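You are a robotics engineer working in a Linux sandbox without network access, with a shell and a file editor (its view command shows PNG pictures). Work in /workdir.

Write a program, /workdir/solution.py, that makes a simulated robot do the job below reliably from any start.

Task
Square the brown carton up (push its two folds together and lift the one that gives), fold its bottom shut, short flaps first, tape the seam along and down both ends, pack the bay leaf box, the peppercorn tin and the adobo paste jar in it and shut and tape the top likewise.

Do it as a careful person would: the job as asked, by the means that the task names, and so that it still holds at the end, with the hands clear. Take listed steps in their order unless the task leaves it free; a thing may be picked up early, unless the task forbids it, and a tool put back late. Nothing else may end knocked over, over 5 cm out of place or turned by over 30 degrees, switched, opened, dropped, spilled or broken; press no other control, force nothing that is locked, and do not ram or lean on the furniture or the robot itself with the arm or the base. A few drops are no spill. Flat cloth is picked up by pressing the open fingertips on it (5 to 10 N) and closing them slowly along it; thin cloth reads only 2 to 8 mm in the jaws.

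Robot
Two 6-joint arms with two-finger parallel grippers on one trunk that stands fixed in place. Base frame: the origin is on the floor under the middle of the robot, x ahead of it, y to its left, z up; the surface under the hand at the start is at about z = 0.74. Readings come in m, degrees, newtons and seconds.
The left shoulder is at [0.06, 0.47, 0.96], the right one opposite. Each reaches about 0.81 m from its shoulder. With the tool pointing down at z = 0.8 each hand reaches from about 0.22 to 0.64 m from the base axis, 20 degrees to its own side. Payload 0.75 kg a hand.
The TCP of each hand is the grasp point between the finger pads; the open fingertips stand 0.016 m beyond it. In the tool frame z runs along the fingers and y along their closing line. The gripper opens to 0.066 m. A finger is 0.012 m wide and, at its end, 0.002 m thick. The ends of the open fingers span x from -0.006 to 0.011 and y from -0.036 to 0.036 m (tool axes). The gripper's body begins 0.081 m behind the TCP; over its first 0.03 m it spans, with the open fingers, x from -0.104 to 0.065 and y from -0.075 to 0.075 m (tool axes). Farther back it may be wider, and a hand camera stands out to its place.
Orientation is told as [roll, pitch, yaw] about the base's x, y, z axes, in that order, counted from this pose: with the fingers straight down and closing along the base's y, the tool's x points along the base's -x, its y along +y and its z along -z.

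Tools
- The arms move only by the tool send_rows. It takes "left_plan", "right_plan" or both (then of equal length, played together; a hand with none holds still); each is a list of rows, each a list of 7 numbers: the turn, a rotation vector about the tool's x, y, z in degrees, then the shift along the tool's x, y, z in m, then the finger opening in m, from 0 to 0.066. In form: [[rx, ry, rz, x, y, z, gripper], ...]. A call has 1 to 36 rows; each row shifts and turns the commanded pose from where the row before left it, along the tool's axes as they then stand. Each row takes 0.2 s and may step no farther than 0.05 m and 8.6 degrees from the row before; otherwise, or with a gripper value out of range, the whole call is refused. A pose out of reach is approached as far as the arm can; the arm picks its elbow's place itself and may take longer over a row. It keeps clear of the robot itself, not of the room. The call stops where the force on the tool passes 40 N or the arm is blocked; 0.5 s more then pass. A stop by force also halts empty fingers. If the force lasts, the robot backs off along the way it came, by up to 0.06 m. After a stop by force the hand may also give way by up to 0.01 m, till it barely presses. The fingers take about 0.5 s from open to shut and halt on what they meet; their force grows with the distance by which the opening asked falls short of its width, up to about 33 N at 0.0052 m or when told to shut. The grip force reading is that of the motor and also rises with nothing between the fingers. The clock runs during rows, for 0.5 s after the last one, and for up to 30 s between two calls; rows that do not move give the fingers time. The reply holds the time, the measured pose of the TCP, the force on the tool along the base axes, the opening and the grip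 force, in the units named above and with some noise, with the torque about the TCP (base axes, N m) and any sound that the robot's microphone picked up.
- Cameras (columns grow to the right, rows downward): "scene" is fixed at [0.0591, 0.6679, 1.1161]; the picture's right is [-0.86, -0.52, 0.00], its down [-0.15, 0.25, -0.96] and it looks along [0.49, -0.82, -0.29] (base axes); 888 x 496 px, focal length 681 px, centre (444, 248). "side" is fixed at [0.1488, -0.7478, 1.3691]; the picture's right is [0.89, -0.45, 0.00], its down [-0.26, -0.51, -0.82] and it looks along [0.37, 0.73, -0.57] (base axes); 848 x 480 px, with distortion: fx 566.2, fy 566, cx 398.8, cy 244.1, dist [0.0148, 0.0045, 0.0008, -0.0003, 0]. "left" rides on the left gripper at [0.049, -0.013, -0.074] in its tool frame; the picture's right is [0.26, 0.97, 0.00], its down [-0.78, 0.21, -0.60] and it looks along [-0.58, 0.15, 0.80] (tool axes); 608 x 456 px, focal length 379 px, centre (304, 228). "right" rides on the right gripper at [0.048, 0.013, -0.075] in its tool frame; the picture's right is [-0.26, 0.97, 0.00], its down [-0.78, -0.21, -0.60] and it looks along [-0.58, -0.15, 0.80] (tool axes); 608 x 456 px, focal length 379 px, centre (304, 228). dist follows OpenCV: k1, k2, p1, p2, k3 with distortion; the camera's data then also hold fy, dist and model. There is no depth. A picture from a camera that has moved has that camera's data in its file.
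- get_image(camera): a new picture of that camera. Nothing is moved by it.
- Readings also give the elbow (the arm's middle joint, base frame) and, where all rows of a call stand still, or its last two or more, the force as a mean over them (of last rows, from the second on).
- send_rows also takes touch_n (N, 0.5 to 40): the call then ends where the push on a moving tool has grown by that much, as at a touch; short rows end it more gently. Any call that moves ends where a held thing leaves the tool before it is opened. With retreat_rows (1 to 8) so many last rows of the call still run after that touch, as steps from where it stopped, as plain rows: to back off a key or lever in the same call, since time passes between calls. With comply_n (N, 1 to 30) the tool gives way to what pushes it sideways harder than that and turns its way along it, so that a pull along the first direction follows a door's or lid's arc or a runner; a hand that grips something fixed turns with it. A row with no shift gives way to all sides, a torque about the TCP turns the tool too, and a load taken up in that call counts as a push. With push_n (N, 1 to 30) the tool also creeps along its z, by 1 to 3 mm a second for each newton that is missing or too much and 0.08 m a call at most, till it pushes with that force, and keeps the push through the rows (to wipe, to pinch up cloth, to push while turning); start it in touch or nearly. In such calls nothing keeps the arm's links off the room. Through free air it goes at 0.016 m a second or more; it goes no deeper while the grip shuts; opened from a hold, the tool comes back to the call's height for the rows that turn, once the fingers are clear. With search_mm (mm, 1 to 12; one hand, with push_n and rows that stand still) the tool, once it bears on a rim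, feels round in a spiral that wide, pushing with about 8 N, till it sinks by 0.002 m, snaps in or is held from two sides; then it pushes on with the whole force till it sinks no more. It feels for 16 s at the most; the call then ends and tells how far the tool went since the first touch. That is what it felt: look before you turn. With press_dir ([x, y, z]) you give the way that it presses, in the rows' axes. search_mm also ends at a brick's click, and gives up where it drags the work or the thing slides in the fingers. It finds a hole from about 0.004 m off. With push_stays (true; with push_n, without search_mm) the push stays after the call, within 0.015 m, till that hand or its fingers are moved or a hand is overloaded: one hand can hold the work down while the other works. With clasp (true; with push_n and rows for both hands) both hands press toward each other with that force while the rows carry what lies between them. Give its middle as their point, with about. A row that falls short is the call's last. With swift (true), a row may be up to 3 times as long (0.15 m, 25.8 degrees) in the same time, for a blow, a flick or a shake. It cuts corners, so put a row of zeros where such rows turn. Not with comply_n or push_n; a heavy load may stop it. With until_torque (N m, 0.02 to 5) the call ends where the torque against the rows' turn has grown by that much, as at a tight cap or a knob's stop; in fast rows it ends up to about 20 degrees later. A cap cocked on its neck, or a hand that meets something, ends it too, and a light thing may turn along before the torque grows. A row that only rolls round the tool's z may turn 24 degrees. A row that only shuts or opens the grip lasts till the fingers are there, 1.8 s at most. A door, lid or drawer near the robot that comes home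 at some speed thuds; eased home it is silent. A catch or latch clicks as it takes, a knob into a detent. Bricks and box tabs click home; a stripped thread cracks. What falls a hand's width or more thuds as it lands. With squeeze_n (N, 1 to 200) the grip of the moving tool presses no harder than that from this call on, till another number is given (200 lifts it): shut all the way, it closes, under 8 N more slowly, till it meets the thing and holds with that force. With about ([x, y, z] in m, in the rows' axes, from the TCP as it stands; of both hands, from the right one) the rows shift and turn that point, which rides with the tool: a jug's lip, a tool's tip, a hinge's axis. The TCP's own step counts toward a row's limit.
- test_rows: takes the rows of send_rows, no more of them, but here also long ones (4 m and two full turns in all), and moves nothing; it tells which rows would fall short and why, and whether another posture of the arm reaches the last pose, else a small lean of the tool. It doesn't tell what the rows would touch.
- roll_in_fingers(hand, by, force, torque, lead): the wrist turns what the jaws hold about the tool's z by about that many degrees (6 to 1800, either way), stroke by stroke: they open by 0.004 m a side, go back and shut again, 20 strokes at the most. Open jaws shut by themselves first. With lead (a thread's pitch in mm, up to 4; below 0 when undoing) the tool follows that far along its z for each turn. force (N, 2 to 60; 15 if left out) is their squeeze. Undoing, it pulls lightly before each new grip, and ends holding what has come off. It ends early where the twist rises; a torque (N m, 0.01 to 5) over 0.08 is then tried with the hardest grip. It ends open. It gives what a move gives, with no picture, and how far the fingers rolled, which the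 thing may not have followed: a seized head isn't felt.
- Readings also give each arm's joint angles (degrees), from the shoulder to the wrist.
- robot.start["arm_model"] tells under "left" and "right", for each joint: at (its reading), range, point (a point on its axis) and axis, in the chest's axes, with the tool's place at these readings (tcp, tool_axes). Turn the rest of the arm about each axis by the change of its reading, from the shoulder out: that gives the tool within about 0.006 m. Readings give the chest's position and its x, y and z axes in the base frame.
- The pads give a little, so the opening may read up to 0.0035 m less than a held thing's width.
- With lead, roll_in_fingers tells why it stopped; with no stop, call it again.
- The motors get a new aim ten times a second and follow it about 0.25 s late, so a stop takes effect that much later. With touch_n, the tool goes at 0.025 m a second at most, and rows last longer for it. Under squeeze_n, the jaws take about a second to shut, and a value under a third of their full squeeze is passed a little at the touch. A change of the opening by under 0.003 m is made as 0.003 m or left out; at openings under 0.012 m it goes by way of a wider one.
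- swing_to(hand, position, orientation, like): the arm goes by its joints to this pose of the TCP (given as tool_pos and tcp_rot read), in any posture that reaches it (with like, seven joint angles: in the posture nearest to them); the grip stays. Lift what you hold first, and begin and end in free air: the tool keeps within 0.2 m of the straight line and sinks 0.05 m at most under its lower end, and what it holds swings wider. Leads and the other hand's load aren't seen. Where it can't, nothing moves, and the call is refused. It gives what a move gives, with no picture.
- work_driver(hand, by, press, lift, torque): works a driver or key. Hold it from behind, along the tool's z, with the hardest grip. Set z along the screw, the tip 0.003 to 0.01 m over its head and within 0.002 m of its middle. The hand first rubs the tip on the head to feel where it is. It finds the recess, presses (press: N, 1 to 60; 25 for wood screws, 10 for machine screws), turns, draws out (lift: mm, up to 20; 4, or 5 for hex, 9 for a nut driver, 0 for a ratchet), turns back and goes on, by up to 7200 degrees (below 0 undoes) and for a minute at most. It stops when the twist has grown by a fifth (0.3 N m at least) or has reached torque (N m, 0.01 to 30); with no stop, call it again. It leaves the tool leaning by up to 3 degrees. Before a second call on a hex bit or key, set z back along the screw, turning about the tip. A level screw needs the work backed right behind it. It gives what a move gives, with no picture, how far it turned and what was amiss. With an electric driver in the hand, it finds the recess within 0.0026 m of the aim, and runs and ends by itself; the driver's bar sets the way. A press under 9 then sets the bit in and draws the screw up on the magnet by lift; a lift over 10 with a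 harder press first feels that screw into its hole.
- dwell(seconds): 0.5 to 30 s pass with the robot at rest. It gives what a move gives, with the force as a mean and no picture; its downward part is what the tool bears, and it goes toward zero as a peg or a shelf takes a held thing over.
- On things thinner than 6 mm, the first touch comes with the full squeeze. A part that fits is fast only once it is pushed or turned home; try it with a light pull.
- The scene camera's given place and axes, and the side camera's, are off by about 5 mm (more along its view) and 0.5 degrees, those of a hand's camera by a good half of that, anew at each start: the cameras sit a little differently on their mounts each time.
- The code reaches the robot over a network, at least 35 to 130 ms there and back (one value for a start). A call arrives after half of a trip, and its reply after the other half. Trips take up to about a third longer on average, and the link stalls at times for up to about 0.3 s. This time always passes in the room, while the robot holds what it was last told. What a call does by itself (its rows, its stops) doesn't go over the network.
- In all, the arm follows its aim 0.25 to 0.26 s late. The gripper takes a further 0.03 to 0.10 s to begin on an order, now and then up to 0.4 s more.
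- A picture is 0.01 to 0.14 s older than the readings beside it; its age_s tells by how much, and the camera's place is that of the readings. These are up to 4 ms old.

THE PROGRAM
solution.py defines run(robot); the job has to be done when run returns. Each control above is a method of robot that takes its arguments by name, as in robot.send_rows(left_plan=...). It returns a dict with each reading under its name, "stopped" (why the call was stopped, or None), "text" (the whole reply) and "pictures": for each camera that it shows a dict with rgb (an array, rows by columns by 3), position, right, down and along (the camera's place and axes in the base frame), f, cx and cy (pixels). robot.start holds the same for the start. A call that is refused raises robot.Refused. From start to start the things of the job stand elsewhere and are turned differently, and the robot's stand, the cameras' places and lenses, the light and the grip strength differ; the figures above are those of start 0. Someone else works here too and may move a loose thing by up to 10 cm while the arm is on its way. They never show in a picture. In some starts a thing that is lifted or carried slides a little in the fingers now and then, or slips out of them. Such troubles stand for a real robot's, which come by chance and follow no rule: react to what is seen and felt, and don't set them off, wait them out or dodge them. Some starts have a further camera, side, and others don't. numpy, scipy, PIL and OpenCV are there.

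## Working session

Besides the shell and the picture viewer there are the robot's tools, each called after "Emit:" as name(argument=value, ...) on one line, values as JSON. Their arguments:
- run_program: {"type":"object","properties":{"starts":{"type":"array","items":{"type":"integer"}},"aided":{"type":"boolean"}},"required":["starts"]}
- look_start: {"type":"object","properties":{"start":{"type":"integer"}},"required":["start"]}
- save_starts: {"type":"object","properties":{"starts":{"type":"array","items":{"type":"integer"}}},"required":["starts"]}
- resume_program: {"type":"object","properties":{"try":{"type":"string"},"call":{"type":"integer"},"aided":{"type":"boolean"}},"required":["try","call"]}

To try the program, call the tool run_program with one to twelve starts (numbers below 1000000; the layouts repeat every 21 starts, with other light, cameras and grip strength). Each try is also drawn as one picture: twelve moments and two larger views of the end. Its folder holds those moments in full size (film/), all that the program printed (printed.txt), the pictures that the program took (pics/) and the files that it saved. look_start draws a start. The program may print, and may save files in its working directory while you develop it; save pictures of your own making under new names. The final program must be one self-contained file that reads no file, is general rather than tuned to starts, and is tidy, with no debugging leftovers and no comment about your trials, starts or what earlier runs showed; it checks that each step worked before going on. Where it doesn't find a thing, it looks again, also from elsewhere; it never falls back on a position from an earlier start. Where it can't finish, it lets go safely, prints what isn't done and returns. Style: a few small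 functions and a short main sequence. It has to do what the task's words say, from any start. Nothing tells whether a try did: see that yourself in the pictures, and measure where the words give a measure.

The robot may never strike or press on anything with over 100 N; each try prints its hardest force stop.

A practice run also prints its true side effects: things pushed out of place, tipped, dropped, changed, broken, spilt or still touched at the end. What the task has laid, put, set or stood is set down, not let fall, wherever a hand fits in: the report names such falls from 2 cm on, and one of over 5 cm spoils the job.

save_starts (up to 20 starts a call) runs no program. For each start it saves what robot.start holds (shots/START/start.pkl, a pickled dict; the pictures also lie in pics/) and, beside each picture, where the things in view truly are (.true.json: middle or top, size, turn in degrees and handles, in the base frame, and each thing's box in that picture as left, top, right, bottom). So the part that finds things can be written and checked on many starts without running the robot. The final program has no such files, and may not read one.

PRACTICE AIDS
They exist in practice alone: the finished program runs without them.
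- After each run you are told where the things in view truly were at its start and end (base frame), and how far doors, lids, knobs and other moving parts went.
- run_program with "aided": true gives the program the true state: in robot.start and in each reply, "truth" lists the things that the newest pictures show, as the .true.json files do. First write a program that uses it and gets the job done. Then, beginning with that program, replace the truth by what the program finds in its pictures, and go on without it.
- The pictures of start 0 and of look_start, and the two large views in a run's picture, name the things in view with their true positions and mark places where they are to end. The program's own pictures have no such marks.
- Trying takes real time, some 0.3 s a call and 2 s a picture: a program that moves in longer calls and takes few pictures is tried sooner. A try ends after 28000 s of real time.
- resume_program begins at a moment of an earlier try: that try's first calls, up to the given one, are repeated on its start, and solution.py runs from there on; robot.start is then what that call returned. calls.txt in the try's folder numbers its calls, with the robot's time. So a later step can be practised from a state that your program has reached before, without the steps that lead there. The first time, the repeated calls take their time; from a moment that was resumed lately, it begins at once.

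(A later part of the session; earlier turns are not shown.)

```bash
cd /workdir && cat src/d_things.py src/e_carton.py
```

```text
# ---------------------------------------------------------------- finding things

END, SIDE_WALL = 0.1135, 0.0785                  # from the carton's middle to the outside of its walls
MIDDLE = {'lying': 0.0785, 'inverted': 0.126, 'upright': 0.054}    # height of its middle over the table
RIM = 0.051                                      # from its middle to the creases of the flaps

# Hues from and to and least strength, against the table's tint; the pixels of print that are bridged.
Colour = namedtuple('Colour', 'low high least bridge', defaults=[0])
CARD = Colour(35, 85, 0.17)

# bodies: the parts that have the colour; hull: half length, half width, rounding and height; period: of its yaw
Kind = namedtuple('Kind', 'name colour bodies hull period')
BAY = Kind('bay leaf box', Colour(115, 165, 0.07, 6), [block((-0.045, 0.045), (-0.025, 0.025), [0.04])],
           (0.045, 0.025, 0, 0.04), 180)
TIN = Kind('peppercorn tin', Colour(-8, 22, 0.5), [drum(0, 0, 0.022, [0.044])], (0, 0, 0.0265, 0.045), 0)
JAR = Kind('adobo paste jar', Colour(64, 92, 0.5), [drum(0, 0, 0.025, (0.036, 0.044))], (0, 0, 0.0265, 0.045), 0)
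TRAY = Kind('tray', Colour(-25, 22, 0.16), [block((-0.085, 0.085), (-0.13, 0.13), (0, 0.013))], (0.07, 0.115, 0.015, 0.014), 180)
GUN = Kind('tape gun', Colour(-8, 76, 0.55), [drum(0.036, 0.01, 0.054, (0.005, 0.053)),
                                         block((-0.153, -0.026), (-0.028, -0.007), (0.014, 0.044))],
           (0.124, 0.033, 0.03, 0.06), 360)
FLAT = Kind('flat carton', CARD, [block((-0.184, 0.184), (-0.125, 0.125), (0.001, 0.01))], (0.185, 0.127, 0, 0.013), 180)
BOX = Kind('carton', CARD, None, (END, SIDE_WALL, 0.005, 0.185), 180)


def tipped(kind, bodies, up, forward, size):
    """A thing that stands on edge, its underside to its right; size is its half length, half width and height."""
    bodies = [body @ frame(up, forward) for body in bodies]
    foot = V(*bodies[0].mean(0)[:2], np.vstack(bodies)[:, 2].min())
    return kind._replace(bodies=[body - foot for body in bodies], hull=(*size[:2], 0, size[2]))


BAY_BLOCK = block((-0.045, 0.045), (-0.025, 0.025), (0, 0.036))
GUN_PARTS = [*GUN.bodies, drum(0.141, -0.05, 0.013, (0.005, 0.053))]
GUN_UPSIDE_DOWN = GUN._replace(bodies=[np.array([point for point in drum(0.036, -0.01, 0.054, (0.005, 0.053)) if point[1] < -0.023]),
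                                       block((-0.153, -0.044), (0.007, 0.028), (0.014, 0.044))])   # its plate hides the rest
# How a thing may lie after a fall; the first is as it should.
LIES = {BAY.name: [BAY._replace(bodies=[BAY_BLOCK]), tipped(BAY, [BAY_BLOCK], -Y, X, (0.045, 0.018, 0.05)),
                   tipped(BAY, [BAY_BLOCK], X, Y, (0.025, 0.018, 0.09))],
        GUN.name: [GUN._replace(bodies=GUN_PARTS), GUN_UPSIDE_DOWN,
                   *[tipped(GUN, GUN_PARTS, heading(up), forward, (0.15, 0.025, 0.1)) for up, forward in ((-68, X), (-140, X), (83, -X))]]}


def fit_thing(views, kind, rough):
    """How well the pictures bear a thing out (pixels, and share of the outline), and its site near a rough one."""
    site = lambda x: Site(V(x[0], x[1], TABLE), x[2])
    x, share, pixels = fit_outline(views, kind.colour, lambda x: [site(x).points(body) for body in kind.bodies],
                                   (*rough.place[:2], rough.yaw), (0.02, 0.02, 15 * (kind.period > 0)))
    told(kind, site(x), f'share {share:.2f} views {len(views)} h {kind.hull[3]} px {pixels:.0f}')
    return pixels, share, site(x)


def find(views, kind, middle, size):
    """The rough site of a thing within a square round a middle, or None."""
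    height = TABLE + min(0.07, kind.bodies[0][:, 2].max())
    plans, grids = zip(*[view.from_above(view.marks(kind.colour), height, middle, size, 0.004) for view in views])
    plan = sum(plans) / np.maximum(1, sum(np.abs(plan) for plan in plans))
    score, rough = best_match(plan, grids[0], kind.bodies, range(-180, kind.period - 179, 10), 0.012)
    say('      found', kind.name, '%.2f' % score) if score < 0.45 else None
    return rough if score > 0.2 else None


def search(rig, arm, lies, near):
    """How a thing lies, and its site: seen from two sides above its last site, or else from higher up and round about."""
    views, length = [], lies[0].hull[0]
    for du, dv, height in ((0, 0, 0), (0, 0, 0), (0, 0, 0.1), (0, 0.12, 0.1), (0, -0.12, 0.1), (-0.12, 0, 0.1), (0.12, 0, 0.1)):
        spot = near.place + V(du, dv, 0.03)
        away = bearing(spot - SHOULDER[arm.side])
        eye = spot + Z * (0.29 + height + min(length, 0.08)) - 0.08 * heading(away + 55 * (-1) ** len(views))
        views = [*views[-1:], view_from(rig, arm, eye, spot, away)]
        fits = [(*fit_thing(views, lie, rough), lie) for lie in lies
                if len(views) > 1 and (rough := find(views, lie, spot, 0.16 + length))]
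        _, share, site, lie = max(fits, key=lambda fit: fit[0], default=(0, 0, None, None))
        if share > 0.35:
            return lie, site
    raise Trouble(f'the {lies[0].name} was not found')


def look_for(rig, arm, kind, near):
    return search(rig, arm, [kind], near)[1]


def hover_over(rig, arm, kind, site, pose):
    """Brings the hand to a pose over a thing, and sees from there that the thing is still where it was."""
    rig.one(arm, arm.line(pose))
    _, share, seen = fit_thing([rig.look(arm)], kind, site)
    if share > 0.15 and seen.near(site, 0.015, 10):
        return seen
    if rig.doubted and site.near(rig.doubted, 0.006, 360):      # a second look found it there, so glare hides it
        return site
    rig.doubted = site
    raise Trouble(f'the {kind.name} has moved')


def lower_round(rig, arm, *poses):
    """Lowers the open fingers round a thing; they must not land on anything."""
    rig.one(arm, arm.line(*poses, step=0.008))
    say('      miss', (arm.miss() * 1000).round())
    if arm.miss()[2] < -0.009:
        raise Trouble('a finger has landed on something')
    rig.settle(arm)


# Angles of the left, right, near and far flap.
STANDING, SHORT_IN, NEAR_IN, AJAR, SHUT = (0, 0, 0, 0), (66, 66, 0, 0), (87, 87, 45, 0), (87, 87, 50, 50), (90, 90, 90, 90)


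class Carton(namedtuple('Carton', 'site lie flaps open_below skew')):
    """The carton as it is, or may be: flaps are the upper ones, and skew is 90 when it is flat."""

    @property
    def rim(self):
        return self.site.moved(z=MIDDLE[self.lie] + RIM)

    def but(self, **changes):
        return self._replace(**changes)

    def bodies(self):
        """The corners of the walls and of each flap that stands out from them."""
        bodies = [block((-END, END), (-SIDE_WALL, SIDE_WALL), (-RIM - 0.001, RIM + 0.001))]
        for azimuth, angle in zip((0, 180, 90, -90), self.flaps):
            half, reach, sunk = (0.108, 0.0765, 0) if azimuth % 180 else (0.073, 0.1115, 0.003)
            for side, fold in [(1, angle)] + [(-1, 0)] * self.open_below:
                flap = block((-0.002, 0.0015), (-half, half), (0, FLAP)) @ ry(math.radians(fold)).T
                bodies.append(Site(NONE, azimuth).points(flap + V(-reach, 0, RIM - sunk)) * V(1, 1, side))
        if self.lie == 'lying':
            rise = V(sind(self.skew), 0, cosd(self.skew))
            shape, middle = np.array([X, -rise, Y]), Z * BOARD + rise * WIDE / 2
        else:
            shape, middle = np.array([X, heading(90 - self.skew), Z]), Z * MIDDLE[self.lie]
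        return [self.site.points(body @ shape + middle) for body in bodies]


def carton_views(rig, arms, carton):
    """Pictures of the carton from above its left and its right end."""
    eyes = {rig.left: V(-0.09, 0.2, 0.36), rig.right: V(-0.05, -0.22, 0.36)}
    spot = carton.site.at(0, 0, MIDDLE[carton.lie] + 0.02)
    rig.travel(*[arm in arms and looking(arm.side, spot + eyes[arm], spot, bearing(-eyes[arm])) for arm in rig.arms])
    return [rig.look(arm) for arm in arms]


def fit_carton(views, guess):
    """How well the pictures bear a guess out (pixels, and share of the outline), and the guess with its site and skew refined."""
    at = lambda x: guess.but(site=Site(V(x[0], x[1], TABLE), x[2]), skew=x[3])
    loose = guess.open_below * (15 if guess.lie == 'lying' else 0.7)
    x, share, pixels = fit_outline(views, CARD, lambda x: at(x).but(flaps=x[4:]).bodies(),
                                   (*guess.site.place[:2], guess.site.yaw, guess.skew, *guess.flaps),
                                   (0.05, 0.05, 20, loose, *[0.1 if guess.flaps == SHUT else 8] * 4))
    FITS.append(f'{guess.lie[:3]}/{guess.site.yaw:.0f}/{x[3]:.1f}/{"/".join("%.0f" % a for a in x[4:])} {share:.2f} {pixels / 1000:.1f}k')
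    return pixels, share, at(x)


def slot_width(view, rim):
    """How wide the dark slot between the long flaps is."""
    points = rim.points(block(np.linspace(-0.02, 0.02, 9), np.arange(-0.04, 0.04, 0.001), [0.002]))
    light = np.median(sample(view.rgb.mean(2), view.pixels(points)).reshape(9, -1), axis=0)
    return 0.001 * (light < 0.5 * np.percentile(light, 80)).sum()


def bare_length(view, rim, line):
    """How much of a line on the carton, in steps of 4 mm, looks like the card on either side of it: no tape."""
    shades = np.dstack([np.log(view.rgb.mean(2) + 2), view.tint()]).transpose(2, 0, 1)

    def strip(*offsets):
        pixels = view.pixels(rim.points(np.array(line) + Y * V(*offsets)[:, None, None]))
        return np.median([sample(shade, pixels) for shade in shades], axis=1)
    contrast = np.mean([np.linalg.norm(strip(*side * V(0.005, 0.01, 0.015)) - strip(*side * V(0.033, 0.037, 0.041)), axis=0)
                        for side in (-1, 1)], axis=0)
    say('      contrast', (contrast * 100).astype(int))
    return 0.004 * (contrast < 0.07).sum()


def is_taped(rig, rim):
    """Whether tape is seen all along the right half of the seam, and down the end wall below it."""
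    view = view_from(rig, rig.right, rim.at(0.33, 0, 0.17), rim.at(END, 0, -0.01), rim.yaw + 180)
    seam = bare_length(view, rim, [(u, 0, 0.003) for u in np.arange(0, 0.106, 0.004)])
    wall = bare_length(view, rim, [(END, 0, -z) for z in np.arange(0.008, 0.038, 0.004)])
    say('    tape gaps', seam, wall)
    return seam < 0.01 and wall < 0.006


def bare_depth(view, middle):
    """How far ahead the table is bare behind a point, short of anything coloured that stands there."""
    plan, grid = view.from_above(view.marks(Colour(-180, 180, 0.13)), TABLE, middle, 0.2, 0.004)
    strip = plan[:, np.abs(grid[0, :, 1] - middle[1]) < 0.085]
    taken = ((strip >= 0).mean(1) > 0.15) & (grid[:, 0, 0] > middle[0])
    return grid[taken, 0, 0].min(initial=middle[0] + 0.2) - 0.045
# ---------------------------------------------------------------- moving and squaring the carton

def slide(rig, flat, place):
    """Presses both fingertips on the middle of the flat carton and slides it over the table."""
    arm, down, way = rig.right, -8 * Z, place - flat.place
    start = with_tip(flat.at(0.075, 0, 0.0125), pointing(flat.yaw + 180, 0), OPEN)
    rig.travel(None, raised(start, 0.07))
    rig.go(None, raised(start, 0.015))
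    rig.settle(arm)
    rig.move(right=arm.line(start, (None, None, None, down), step=0.005))
    rig.go(None, (start[0] + way, None, None, down + 2 * unit(way)), 0.008)
    rig.go(None, (arm.goal[0] + arm.miss() * V(1, 1, 0),), 0.008)
    show('slid')
    above = (*arm.at, OPEN, NONE)
    rig.move(right=arm.line(above, raised(above, 0.06), step=0.015))


def swivelled(flat, degrees):
    """The flat carton's site after a turn about the middle of where it bears on the table."""
    return flat.moved(u=0.06, yaw=degrees).moved(u=-0.06)


def swivelling(flat, degrees, share, gap=0):
    """The fingertips on an edge of the flat carton's right end, when it has made a share of a turn."""
    edge, lean = (-0.135 - gap, -20) if degrees > 0 else (0.132 + gap, 0)
    return with_tip(swivelled(flat, degrees * share).at(0.215, edge, 0.004), turn(flat.u, lean) @ pointing(flat.yaw + 180, 0))


def swivel(rig, flat, degrees):
    """Turns the flat carton by pushing on that edge."""
    start = swivelling(flat, degrees, 0, 0.015)
    rig.travel(None, raised(start, 0.08))
    rig.go(None, raised(start, 0.015))
    rig.settle(rig.right)
    rig.go(None, start, 0.005)
    rig.move(right=rig.right.line(*[swivelling(flat, degrees, share) for share in np.linspace(0, 1, 6)],
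                                  swivelling(flat, degrees, 1, 0.01), step=0.006))
    show('swivelled %.0f' % degrees)
    rig.go(None, raised(rig.right.pose, 0.08), 0.02)


LEFT_EDGE, RIGHT_EDGE = V(-0.002, 0, 0.016), V(0.0025, -OPEN / 2, 0.016)


def at_left_fold(flat, gap=0, height=-0.001, tilt=24, push=NONE):
    """The shut fingers, tilted so that with one corner on the table the other is as high as the crease."""
    axes = frame(flat.u * sind(tilt) - Z * cosd(tilt), -flat.u)
    return with_tip(flat.at(-0.12 - gap, 0, height), axes, 0, push, V(0.007, 0, 0.016))


def at_right_fold(flat, angle, push=NONE, gap=0, lift=0):
    """The outer finger on the right fold, when the walls have risen by an angle."""
    tilt, depth = np.interp(angle, (30, 75), (25, 16)), np.interp(angle, (12, 45), (-0.0035, 0.004))
    fold = flat.at(0.112 + WIDE * cosd(angle) + gap, 0, 0.005 + WIDE * sind(angle) + lift)
    axes = frame(-flat.u * sind(tilt) - Z * cosd(tilt), -flat.v)
    return with_tip(fold, axes, OPEN, push, RIGHT_EDGE - Z * depth)


def squeezing(flat, angle, lift=0, tilt=24, force=21):
    """Both hands pushing the two folds together along the line between them."""
    force = np.interp(angle, (12, 22, 45, 90), (force, 12, 6, 4))
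    push = force * unit(flat.axes @ V(LONG + WIDE * cosd(angle), 0, WIDE * sind(angle)))
    down = -Z * np.interp(angle, (15, 30), (5, 1))
    return (at_left_fold(flat, tilt=np.interp(angle, (30, 75), (tilt, 38)), push=flat.u * (push @ flat.u) + down),
            at_right_fold(flat, angle, -push, lift=np.interp(angle, (15, 60), (lift, -0.003))))


def meet_right_fold(rig, flat, height):
    """Brings the right fingertip against its fold at just a height; returns the lift that it takes to get there."""
    lift = height - TABLE - 0.0082
    for _ in range(5):
        rig.go(None, at_right_fold(flat, 0, gap=0.02, lift=lift), 0.005)
        rig.go(None, at_right_fold(flat, 0, lift=lift), 0.005)
        wrong = rig.right.point(RIGHT_EDGE)[2] - height
        say('    meet %.1f' % (wrong * 1000))
        if abs(wrong) < 0.0007:
            break
        lift -= 0.8 * wrong
    return lift


def spring_open(rig, flat):
    """Pushes the folds together at their creases and lifts the right one till it gives; returns how the fingers are set."""
    span = lambda: np.linalg.norm(rig.right.point(RIGHT_EDGE) - rig.left.point(LEFT_EDGE))
    rig.go(None, at_right_fold(flat, 0, -4 * Z, gap=0.023, lift=-0.009), 0.004)
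    table = np.clip(rig.right.point(RIGHT_EDGE)[2] - 0.00085, TABLE - 0.004, TABLE + 0.004)
    for height, tilt, force in ((0.0093, 24, 21), (0.0085, 21, 24), (0.0102, 24, 26), (0.009, 27, 26)):
        lift = meet_right_fold(rig, flat, table + height)
        rig.go(*squeezing(flat, 0, lift, tilt, force))
        before = span()
        rig.move(*zip(*[squeezing(flat, angle, lift, tilt, force) for angle in range(2, 17, 2)]))
        show('probe table %.1f span %.1f shrink %.1f' % ((table - TABLE) * 1000, before * 1000, (before - span()) * 1000))
        if 0.0018 < before - span() < 0.009:
            return lift, tilt
        rig.move(*zip(*[squeezing(flat, angle, lift, tilt, force * angle / 16) for angle in range(14, -1, -2)]))
    raise Trouble('the folds did not give')


def square(rig, flat, first):
    """Raises the walls of the lying carton from an angle to well past square, from which they spring back."""
    left, right = rig.left, rig.right
    rig.travel(at_left_fold(flat, 0.01, 0.09), at_right_fold(flat, first, gap=0.015, lift=0.09))
    rig.go(at_left_fold(flat, 0.008, 0.012), at_right_fold(flat, first, gap=0.015, lift=0.01), 0.02)
    rig.settle(left, right)
    rig.go(at_left_fold(flat, 0.008, push=-5 * Z), at_right_fold(flat, first, gap=0.015), 0.004)
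    flat, setting = flat.moved(u=-0.008), ()
    if first < 6:
        first, setting = 16, spring_open(rig, flat)
    else:
        rig.go(None, at_right_fold(flat, first), 0.005)
        rig.go(*squeezing(flat, first))
    for angles in (range(2, 31, 2), range(33, 85, 3)):
        if angles[-1] > first:
            rig.move(*zip(*[squeezing(flat, angle, *setting) for angle in angles if angle > first]))
            show('arc')
            if max(np.linalg.norm(arm.miss()) for arm in rig.arms) > 0.022:
                raise Trouble('the walls did not rise with the fingers')
    pressing = lambda angle: at_right_fold(flat, angle, lift=-0.004, push=(
        -Z * np.interp(angle, (85, 95, 105, 120), (10, 7, 4, 2.5)) - flat.u * np.interp(angle, (85, 105), (2, 0))))
    rig.go(None, pressing(84))
    show('press')
    rig.move(left=left.line(*[at_left_fold(flat, gap, height, 38) for gap, height in ((0.01, 0.006), (0.04, 0.09), (0.15, 0.17))]))
    rig.move(right=[pressing(angle) for angle in np.linspace(87, 138, 18)])
    rig.wait(6)
    show('over')
    rig.move(right=[at_right_fold(flat, angle, lift=0.002) for angle in np.linspace(135, 90, 16)])
    rig.move(right=right.line(at_right_fold(flat, 90, gap=0.004, lift=0.01),
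                              at_right_fold(flat, 90, gap=0.02, lift=0.07), step=0.012))
    show('free')


def clasping(site, height, angle, offset, roll, gap=0, force=0):
    """Both hands on the end walls of a carton that is turned by an angle about its length."""
    axes = site.axes @ turn(X, angle)
    middle = site.at(0, 0, height) + axes @ offset
    left = frame(site.u * cosd(9) - Z * sind(9), -site.v)
    right = axes @ turn(X, roll) @ frame(-X * cosd(10) - Z * sind(10), -Z)
    return (with_tip(middle - site.u * (END + gap), left, 0, site.u * force, V(0.002, 0, 0.0165)),
            with_tip(middle + site.u * (END + gap), right, 0.054, -site.u * force, V(0.004, 0, 0.0165)))


# How the carton lies before and after, its turn about its length, where it is clasped, the right hand's roll.
Tumble = namedtuple('Tumble', 'before after angle offset roll')
UPEND = Tumble('lying', 'inverted', -90, V(0, -0.02, 0.04), -24)
LAY_BACK = Tumble('inverted', 'lying', 90, V(0, 0.04, 0.018), -114)
STAND_UP = Tumble('lying', 'upright', 90, V(0, 0.032, 0.035), -114)


def tumbling(site, how, done, gap=0, force=0):
    """The clasp before or after a tumble."""
    return clasping(site, MIDDLE[how.after if done else how.before], how.angle * done, how.offset, how.roll, gap, force)


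def check_clasp(rig):
    span = np.linalg.norm(rig.right.point(TIP) - rig.left.point(TIP))
    show('clasp %.0f' % (span * 1000))
    if span < 2 * END - 0.012:
        raise Trouble('the carton has slipped from between the hands')


def tumble(rig, start, end, how):
    """Clasps the carton by its end walls, lifts it, gives it its turn and sets it down."""
    rig.travel(*above(tumbling(start, how, False, 0.06), 0.1), (EASY_WRIST, V(0, 0, 1.5, 1.5, 1.5, 0)))
    rig.go(*tumbling(start, how, False, 0.02))
    rig.settle(*rig.arms)
    rig.go(*tumbling(start, how, False), 0.007)
    rig.go(*tumbling(start, how, False, 0, 10))
    top = 0.17 if how.angle else MIDDLE[how.before] + 0.025
    lifting = [(start, height, 0) for height in np.linspace(MIDDLE[how.before], top, 10)[1:]]
    turning = [(start.toward(end, t), top, how.angle * t) for t in np.linspace(0, 1, 19)[1:]]
    for stages in (lifting[:3], lifting[3:], turning):
        check_clasp(rig)
        rig.move(*zip(*[clasping(*stage, how.offset, how.roll, 0, 10) for stage in stages]))
    check_clasp(rig)
    rig.go(*tumbling(end, how, True, 0, 10), 0.007)
    show('down')
    rig.go(*tumbling(end, how, True))
    rig.go(*tumbling(end, how, True, 0.02), 0.007)
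    rig.go(*above(tumbling(end, how, True, 0.07), 0.125))
    show('free')


def steering(rim, wall, gap=0, force=0):
    """Two fingertips on opposite walls, the left one on the wall that faces so many degrees from the carton's yaw."""
    line, veer = heading(rim.yaw + wall), 0.3 * (rim.yaw + wall - 95)
    reach = gap + (SIDE_WALL if wall % 180 else END)
    return [with_tip(rim.at(0, 0, -0.018) + line * side * reach, axes, 0, -line * side * force)
            for side, axes in ((1, pointing(veer - 75, 74)), (-1, pointing(veer + 100, 62) @ turn(Z, 16)))]


def led_to(carton, site):
    """The rim to steer for if the carton is to end at a site; when full, it trails the fingers."""
    return carton.but(site=Site(site.place + V(-0.01, 0.004, 0), site.yaw - 5) if carton.lie == 'upright' else site).rim


def steer(rig, start, end):
    """Holds the carton between two fingertips and turns it on the table, by a quarter turn at most."""
    wall = 90 * round((95 - (start.yaw + end.yaw) / 2) / 90)
    rig.travel(*above(steering(start, wall, 0.03), 0.13))
    rig.go(*steering(start, wall, 0.015), 0.02)
    rig.settle(*rig.arms)
    rig.go(*steering(start, wall), 0.006)
    rig.go(*steering(start, wall, 0, 8))
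    show('clasp')
    count = 2 + int(max(abs(end.yaw - start.yaw) / 3.5, np.linalg.norm(end.place - start.place) / 0.007))
    rig.move(*zip(*[steering(start.toward(end, t), wall, 0, 8) for t in np.linspace(0, 1, count)]))
    show('turned')
    rig.go(*steering(end, wall))
    rig.go(*steering(end, wall, 0.02), 0.007)
    rig.go(*above(steering(end, wall, 0.035), 0.14))
```

```bash
cd /workdir && cat src/f_flaps.py src/g_tape.py
```

```text
# ---------------------------------------------------------------- folding the flaps

def on_flap(rim, inward, angle, radius, along=0):
    """A point on the outer face of the flap that folds toward inward, and the way a push folds it."""
    is_short = abs(inward @ rim.u) > 0.5
    hinge = rim.at(0, along, -0.0037) - inward * 0.111 if is_short else rim.at(along, 0) - inward * 0.076
    normal = inward * cosd(angle) - Z * sind(angle)
    return hinge + (inward * sind(angle) + Z * cosd(angle)) * radius - normal * 0.002, normal


def crease_force(angle):
    """The push near its edge that a new long flap takes; a short one takes two thirds of it."""
    return np.interp(angle, (0, 15, 25, 36, 52), (0, 8, 8, 6.5, 5))


def pad_on(point, inward, across, push=NONE, lean=0, gap=0.03):
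    """Fingers down, with the end of the outer pad on a flap."""
    axes = frame(-inward * sind(lean) - Z * cosd(lean), across)
    return with_tip(point + (inward * cosd(lean) - Z * sind(lean)) * gap / 2, axes, gap, push)


def left_on_short(rim, angle, share=1):
    point, normal = on_flap(rim, rim.u, angle, np.interp(angle, (20, 80), (0.058, 0.05)))
    return with_tip(point, pointing(rim.yaw, 66), 0, normal * 0.62 * crease_force(angle) * share)


def right_on_short(rim, inward, angle, share=1):
    point, normal = on_flap(rim, inward, angle, np.interp(angle, (30, 90), (0.062, 0.05)), 0.01)
    return pad_on(point, inward, -rim.v, normal * 0.62 * crease_force(angle) * share)


def fold_short_flaps(rig, rim):
    """Folds both at once, so that the light carton stays put, then bends each past level."""
    left, right = rig.left, rig.right
    both = lambda angle: (left_on_short(rim, angle), right_on_short(rim, -rim.u, angle))
    rig.travel(*[raised(pose, 0.06) for pose in both(-18)])
    rig.go(*both(-18))
    rig.settle(left, right)
    show('ready')
    for angles in (np.arange(-12, 31, 3), np.arange(33, 81, 3)):
        rig.move(*zip(*[both(angle) for angle in angles]))
        show('short')
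    rig.move(left=left.line(raised(left_on_short(rim.moved(u=-0.1), 0), 0.05),
                            after=[left_on_short(rim, angle, 0) for angle in range(72, 0, -8)]))
    show('left off')
    for inward, first in ((-rim.u, 81), (rim.u, 24)):
        if first < 80:
            start = right_on_short(rim, inward, first, 0)
            rig.move(right=right.line(raised(start, 0.04), start, step=0.02))
        rig.move(right=[right_on_short(rim, inward, angle, np.interp(angle, (40, 80), (0, 1.2)))
                        for angle in range(first, 116, 4)])
        rig.wait(6)
        show('deep')
        back = [right_on_short(rim, inward, angle, 0) for angle in range(105, 40, -8)]
        rig.move(right=right.line(raised(back[-1], 0.06), after=back))
        show('back')


def wedging(rim, depth, grip, down=0, back=0):
    axes = frame(-Z * cosd(7) - rim.v * sind(7), -rim.v)
    return with_tip(rim.at(0, 0.028, -depth), axes, grip, -Z * down - rim.v * back)


def left_on_near(rim, angle, strength=0):
    point, normal = on_flap(rim, rim.v, angle, np.interp(angle, (20, 65), (0.061, 0.052)), -0.008)
    axes = pointing(rim.yaw + 56, np.interp(angle, (0, 40, 70), (68, 62, 58)))
    return with_tip(point, axes, 0, normal * crease_force(angle) * strength)


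def fold_near_flap(rig, rim):
    """The right hand's fingers, wedged between the short flaps, hold them down till the near flap traps them."""
    left, right = rig.left, rig.right
    rig.travel(raised(left_on_near(rim, -30), 0.1), wedging(rim, -0.12, 0.048))
    rig.move(left=left.line(left_on_near(rim, -20)),
             right=right.line(wedging(rim, -0.035, 0.048), wedging(rim, -0.012, 0.048)))
    rig.settle(left, right)
    grip = OPEN
    rig.go(None, wedging(rim, -0.012, grip))
    show('open')
    for depth in np.arange(-0.008, 0.029, 0.004):
        if right.opening < grip - 0.007:
            grip = right.opening + 0.004
        rig.go(None, wedging(rim, depth, grip, np.interp(depth, (-0.008, -0.004, 0.004, 0.012, 0.028), (4, 8, 11, 10, 5))))
        show('wedge')
    rig.go(left_on_near(rim, 0), None, 0.007)
    rig.follow(lambda angle, strength: (left_on_near(rim, angle, strength),
                                        wedging(rim, depth, grip, 5, 0.9 * strength * crease_force(angle) * cosd(angle))),
               (7, 14, 21, 28, 36, 45, 54, 63, 72), 1.25)
    rig.wait(2)
    rig.move([left_on_near(rim, angle) for angle in range(65, -11, -6)], [wedging(rim, depth, grip, 5)])
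    rig.move(left.line(raised(left_on_near(rim, -30), 0.08), step=0.012),
             right.line(wedging(rim, 0.022, 0.03), wedging(rim, -0.11, 0.03), step=0.012))
    show('out')


def bracing(rim, gap=0, force=0):
    return with_tip(rim.at(-0.012, -0.0775 - gap, -0.012), pointing(rim.yaw + 56, 68), 0, rim.v * force)


def right_on_far(rim, angle, strength=0, gap=0.03):
    point, normal = on_flap(rim, -rim.v, angle, np.interp(angle, (50, 90), (0.064, 0.052)), -0.005)
    push = normal * strength * crease_force(angle) - Z * np.interp(angle, (0, 15, 45, 80, 90), (0, 4, 1, 1, 3.5))
    return pad_on(point, -rim.v, -rim.u, push, np.interp(angle, (50, 80), (0, -12)), gap)


def holding(rim, angle=90, down=8):
    """The left hand's near finger on the near flap; when that is level, its far finger is on the far flap."""
    point, normal = on_flap(rim, rim.v, angle, np.interp(angle, (40, 90), (0.062, 0.047)), -0.068)
    axes = pointing(rim.yaw + 20, 48)
    push = normal * np.interp(angle, (30, 90), (0, 6)) - Z * down
    return with_tip(point, axes, OPEN, push, V(0.007, -OPEN / 2, 0.016))


def fold_long_flaps(rig, rim, first):
    """Folds the far flap on from an angle against the bracing left hand, which then shuts the near one and holds both."""
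    left, right = rig.left, rig.right
    before = right_on_far(rim, first - 10)[:3]
    rig.travel(raised(bracing(rim, 0.04), 0.13), raised(right_on_far(rim, 10), 0.06))
    rig.move(left=left.line(bracing(rim, 0.03), bracing(rim, 0.02)), right=right.line(raised(before, 0.04), before))
    rig.settle(left, right)
    rig.go(bracing(rim), right_on_far(rim, first), 0.007)
    rig.follow(lambda angle, strength: (bracing(rim, 0, strength * crease_force(angle) * cosd(angle)),
                                        right_on_far(rim, angle, strength)),
               [angle for angle in (7, 14, 22, 30, 40, 50, 60, 70, 80) if angle > first], 1)
    rig.move(left.line(bracing(rim), step=0.007), right.line(right_on_far(rim, 90, 0.9), right_on_far(rim, 90, 0.9, 0), step=0.005))
    away = bracing(rim, 0.03)
    rig.move(left=left.line(away, (away[0] + V(0, 0.12, 0.12),)))
    ready = holding(rim, 25, 0)
    rig.travel((ready[0] + V(0, 0.06, 0.08), ready[1], OPEN), None)
    rig.move(left=left.line(raised(ready, 0.03), ready))
    rig.settle(left)
    show('left ready')
    rig.move(left=[holding(rim, angle, 0) for angle in range(27, 91, 3)])
    rig.go(holding(rim), None)
    show('held')
    rig.move(right=right.line(raised(right.pose, 0), raised(right.pose, 0.1), step=0.012))
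    show('out')


# ---------------------------------------------------------------- taping

HANDLE = V(-0.048, -0.017, 0.029)                # where the gun is gripped, in its frame
BUTT = V(-0.138, -0.017, 0.029)                  # and where, to turn it over
HELD = frame(X * sind(41) - Z * cosd(41), -X).T  # its axes in the tool's frame once it bears on the hand
ROLLER = HELD @ V(0.189, -0.0335, 0)             # its roller's middle then
GUN_LOAD = (0.48, V(-0.055, 0.015, 0.04))
LOOSE_GRIP = 14                                  # a squeeze that carries it, but lets it swing


def pivoting(gun, angle, grip=0):
    """The hand on the handle when the gun is raised by an angle about its nose, which rests on the table."""
    return gun.points(HANDLE + V(1 - cosd(angle), 0, sind(angle)) * 0.19), gun.axes @ DOWN, grip, NONE


def check_gun(arm):
    if not 0.017 < arm.opening < 0.029:
        raise Trouble('the tape gun is not in the fingers')


def for_the_wrist(gun, spot):
    """The gun's site, turned about a spot on it as far as the right wrist needs to grip it there."""
    place = gun.points(spot * V(1, 1, 0))
    twist = (gun.yaw - bearing(place - SHOULDER['right']) + 180) % 360 - 180
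    return Site(place, gun.yaw + np.clip(twist, -162, 162) - twist).moved(*-spot[:2])


def take_gun(rig, gun):
    """Grips the handle from above and lets the gun swing in the fingers till it bears on the hand."""
    arm = rig.right
    over_handle = pivoting(for_the_wrist(gun, HANDLE), 0, OPEN)
    send(rig, arm, in_reach('right', raised(over_handle, 0.15)))
    gun = for_the_wrist(hover_over(rig, arm, GUN, gun, in_reach('right', raised(over_handle, 0.11))), HANDLE)
    grasp, lifted = pivoting(gun, 0, 0.05), raised(pivoting(gun, 44), 0.06)
    nearer = Site(gun.place + in_reach('right', lifted)[0] - lifted[0], gun.yaw)
    rig.go(None, raised(grasp, 0.04))
    rig.settle(arm)
    lower_round(rig, arm, grasp)
    rig.move(right=[pivoting(gun, 0)] * 5, squeeze_n=LOOSE_GRIP)
    show('shut', 1)
    check_gun(arm)
    arm.load = (0.25, NONE)
    rig.move(right=[pivoting(gun.toward(nearer, angle / 44), angle) for angle in range(4, 45, 4)])
    show('pivoted', 1)
    arm.load = GUN_LOAD
    rig.go(None, raised(arm.pose, 0.015), 0.005)
    rig.move(right=[arm.pose] * 3, squeeze_n=200)
    rig.go(None, raised(arm.pose, 0.045), 0.015)
    show('lifted', 1)
    check_gun(arm)


def bring_round(rig, pose):
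    """Carries the gun to a place that is clear of the carton, and only there turns it to a pose."""
    p, R = rig.right.goal
    swung = bearing(pose[0] - SHOULDER['right']) - bearing(p - SHOULDER['right'])
    rig.travel(None, (pose[0], turn(Z, swung) @ R, 0))
    rig.travel(None, pose)


def let_go_of_gun(rig):
    arm = rig.right
    arm.load = (0, NONE)
    rig.go(None, arm.pose)
    show('laid', 1)
    rig.move(right=[(*arm.goal, 0.05, NONE)] * 3)
    rig.go(None, raised(arm.pose, 0.14), 0.02)


def lay_gun_down(rig, gun):
    arm = rig.right
    arm.lever = NONE
    rig.travel(None, raised(pivoting(gun, 44), 0.07))
    rig.go(None, raised(pivoting(gun, 44), 0.02), 0.02)
    rig.settle(arm)
    rig.go(None, pivoting(gun, 44), 0.007)
    arm.load = (0.25, NONE)
    rig.move(right=[pivoting(gun, angle) for angle in range(42, -1, -3)])
    let_go_of_gun(rig)


def turn_gun_over(rig, fallen, rest):
    """Lifts the gun, which lies upside down, by the end of its handle, and lays it down to the other side."""
    arm, butt = rig.right, BUTT * V(1, -1, 1)
    turned = for_the_wrist(Site(fallen.points(butt * V(1, 1, 0)), fallen.yaw + 180), NONE)
    grasp = fallen.points(butt), turned.axes @ DOWN, 0.05, NONE
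    send(rig, arm, in_reach('right', raised(grasp, 0.13)))
    rig.go(None, raised(grasp, 0.04))
    rig.settle(arm)
    lower_round(rig, arm, grasp)
    rig.move(right=[(*grasp[:2], 0, NONE)] * 5, squeeze_n=LOOSE_GRIP)
    check_gun(arm)
    arm.load = (0.25, NONE)
    rig.go(None, in_reach('right', raised(arm.pose, 0.31)), 0.012)
    show('hanging', 1)
    arm.load = (GUN_LOAD[0], NONE)
    arc = [(rest.points(BUTT + V(0.285 * max(0, 0.7 - cosd(angle)), 0, 0.26 * sind(angle))),
            pointing(rest.yaw, angle / 3), 0, NONE) for angle in range(90, -1, -3)]
    bring_round(rig, (arc[0][0] + 0.05 * Z, arc[-1][1], 0))
    check_gun(arm)
    rig.move(right=arm.line(raised(arc[0], 0.04), arc[0], step=0.008))
    show('standing', 1)
    arm.load = (0.25, NONE)
    rig.move(right=arc)
    let_go_of_gun(rig)
    return rest


def rolling(rim, u, z, push=NONE):
    """The hand's pose for the gun, nose down, with its roller over the seam's line."""
    return with_tip(rim.at(u, 0, z), frame(-rim.v, -Z * cosd(2) + rim.u * sind(2)) @ HELD.T, 0, push, ROLLER)


def press_on_wall(rig, rim, z):
    """Presses the roller on the right end wall till it bears; returns how far in that is, and whether tape came off."""
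    u, ripped = 0.122, False
    rig.go(None, rolling(rim, 0.131, z), 0.005)
    for _ in range(3):
        rig.go(None, rolling(rim, u, z, -9 * rim.u), 0.005)
        ripped |= 'rip' in rig.heard
        slack = u - (rig.right.point(ROLLER) - rim.place) @ rim.u
        show(f'wall {u:.3f} slack {slack:.3f} {ripped}', 1)
        if slack < 0.009:
            break
        u -= min(0.008, slack - 0.005)
    return u, ripped


def tape_half(rig, seam):
    """Rolls tape up the right end wall and along the seam to past its middle."""
    arm = rig.right
    arm.lever = ROLLER
    rig.travel(None, rolling(seam, 0.2, 0.04))
    show('nose down', 1)
    for aside in (0.003, 0.013, -0.009):         # the gun hangs a little differently each time
        rim = seam.moved(v=aside)
        rig.go(None, rolling(rim, 0.145, -0.034), 0.02)
        rig.settle(arm)
        u, ripped = press_on_wall(rig, rim, -0.034)
        if ripped:
            break
        rig.go(None, rolling(rim, 0.138, -0.034), 0.006)
    else:
        raise Trouble('the tape does not stick')
    rig.go(None, rolling(rim, u, -0.008, Z - 9 * rim.u), 0.004)
    show('up', 1)
    rig.go(None, rolling(rim, 0.138, -0.008), 0.006)
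    at = lambda *where: rolling(rim.moved(v=-0.006), *where)
    rig.move(right=arm.line(at(0.136, 0.033), at(0.093, 0.033), step=0.02))
    rig.settle(arm)
    rig.move(right=arm.line(at(0.093, 0.021), at(0.093, 0.02, -6 * Z), step=0.005))
    show('top', 1)
    rig.go(None, at(-0.02, 0.02, -rim.u - 6 * Z), 0.006)
    show('rolled', 1)
    rig.move(right=arm.line(at(-0.02, 0.036), at(0.02, 0.07), at(0.2, 0.07), step=0.015))
    show('off', 1)


def take_hold(rig, rim):
    arm = rig.left
    rig.travel(raised(holding(rim), 0.08), None)
    rig.go(raised(holding(rim), 0.015), None)
    rig.settle(arm)
    rig.go(holding(rim), None, 0.005)


def let_go(rig, rim):
    rig.move(left=rig.left.line(raised(holding(rim), 0), raised(holding(rim.moved(u=-0.06)), 0.08), step=0.015))
```

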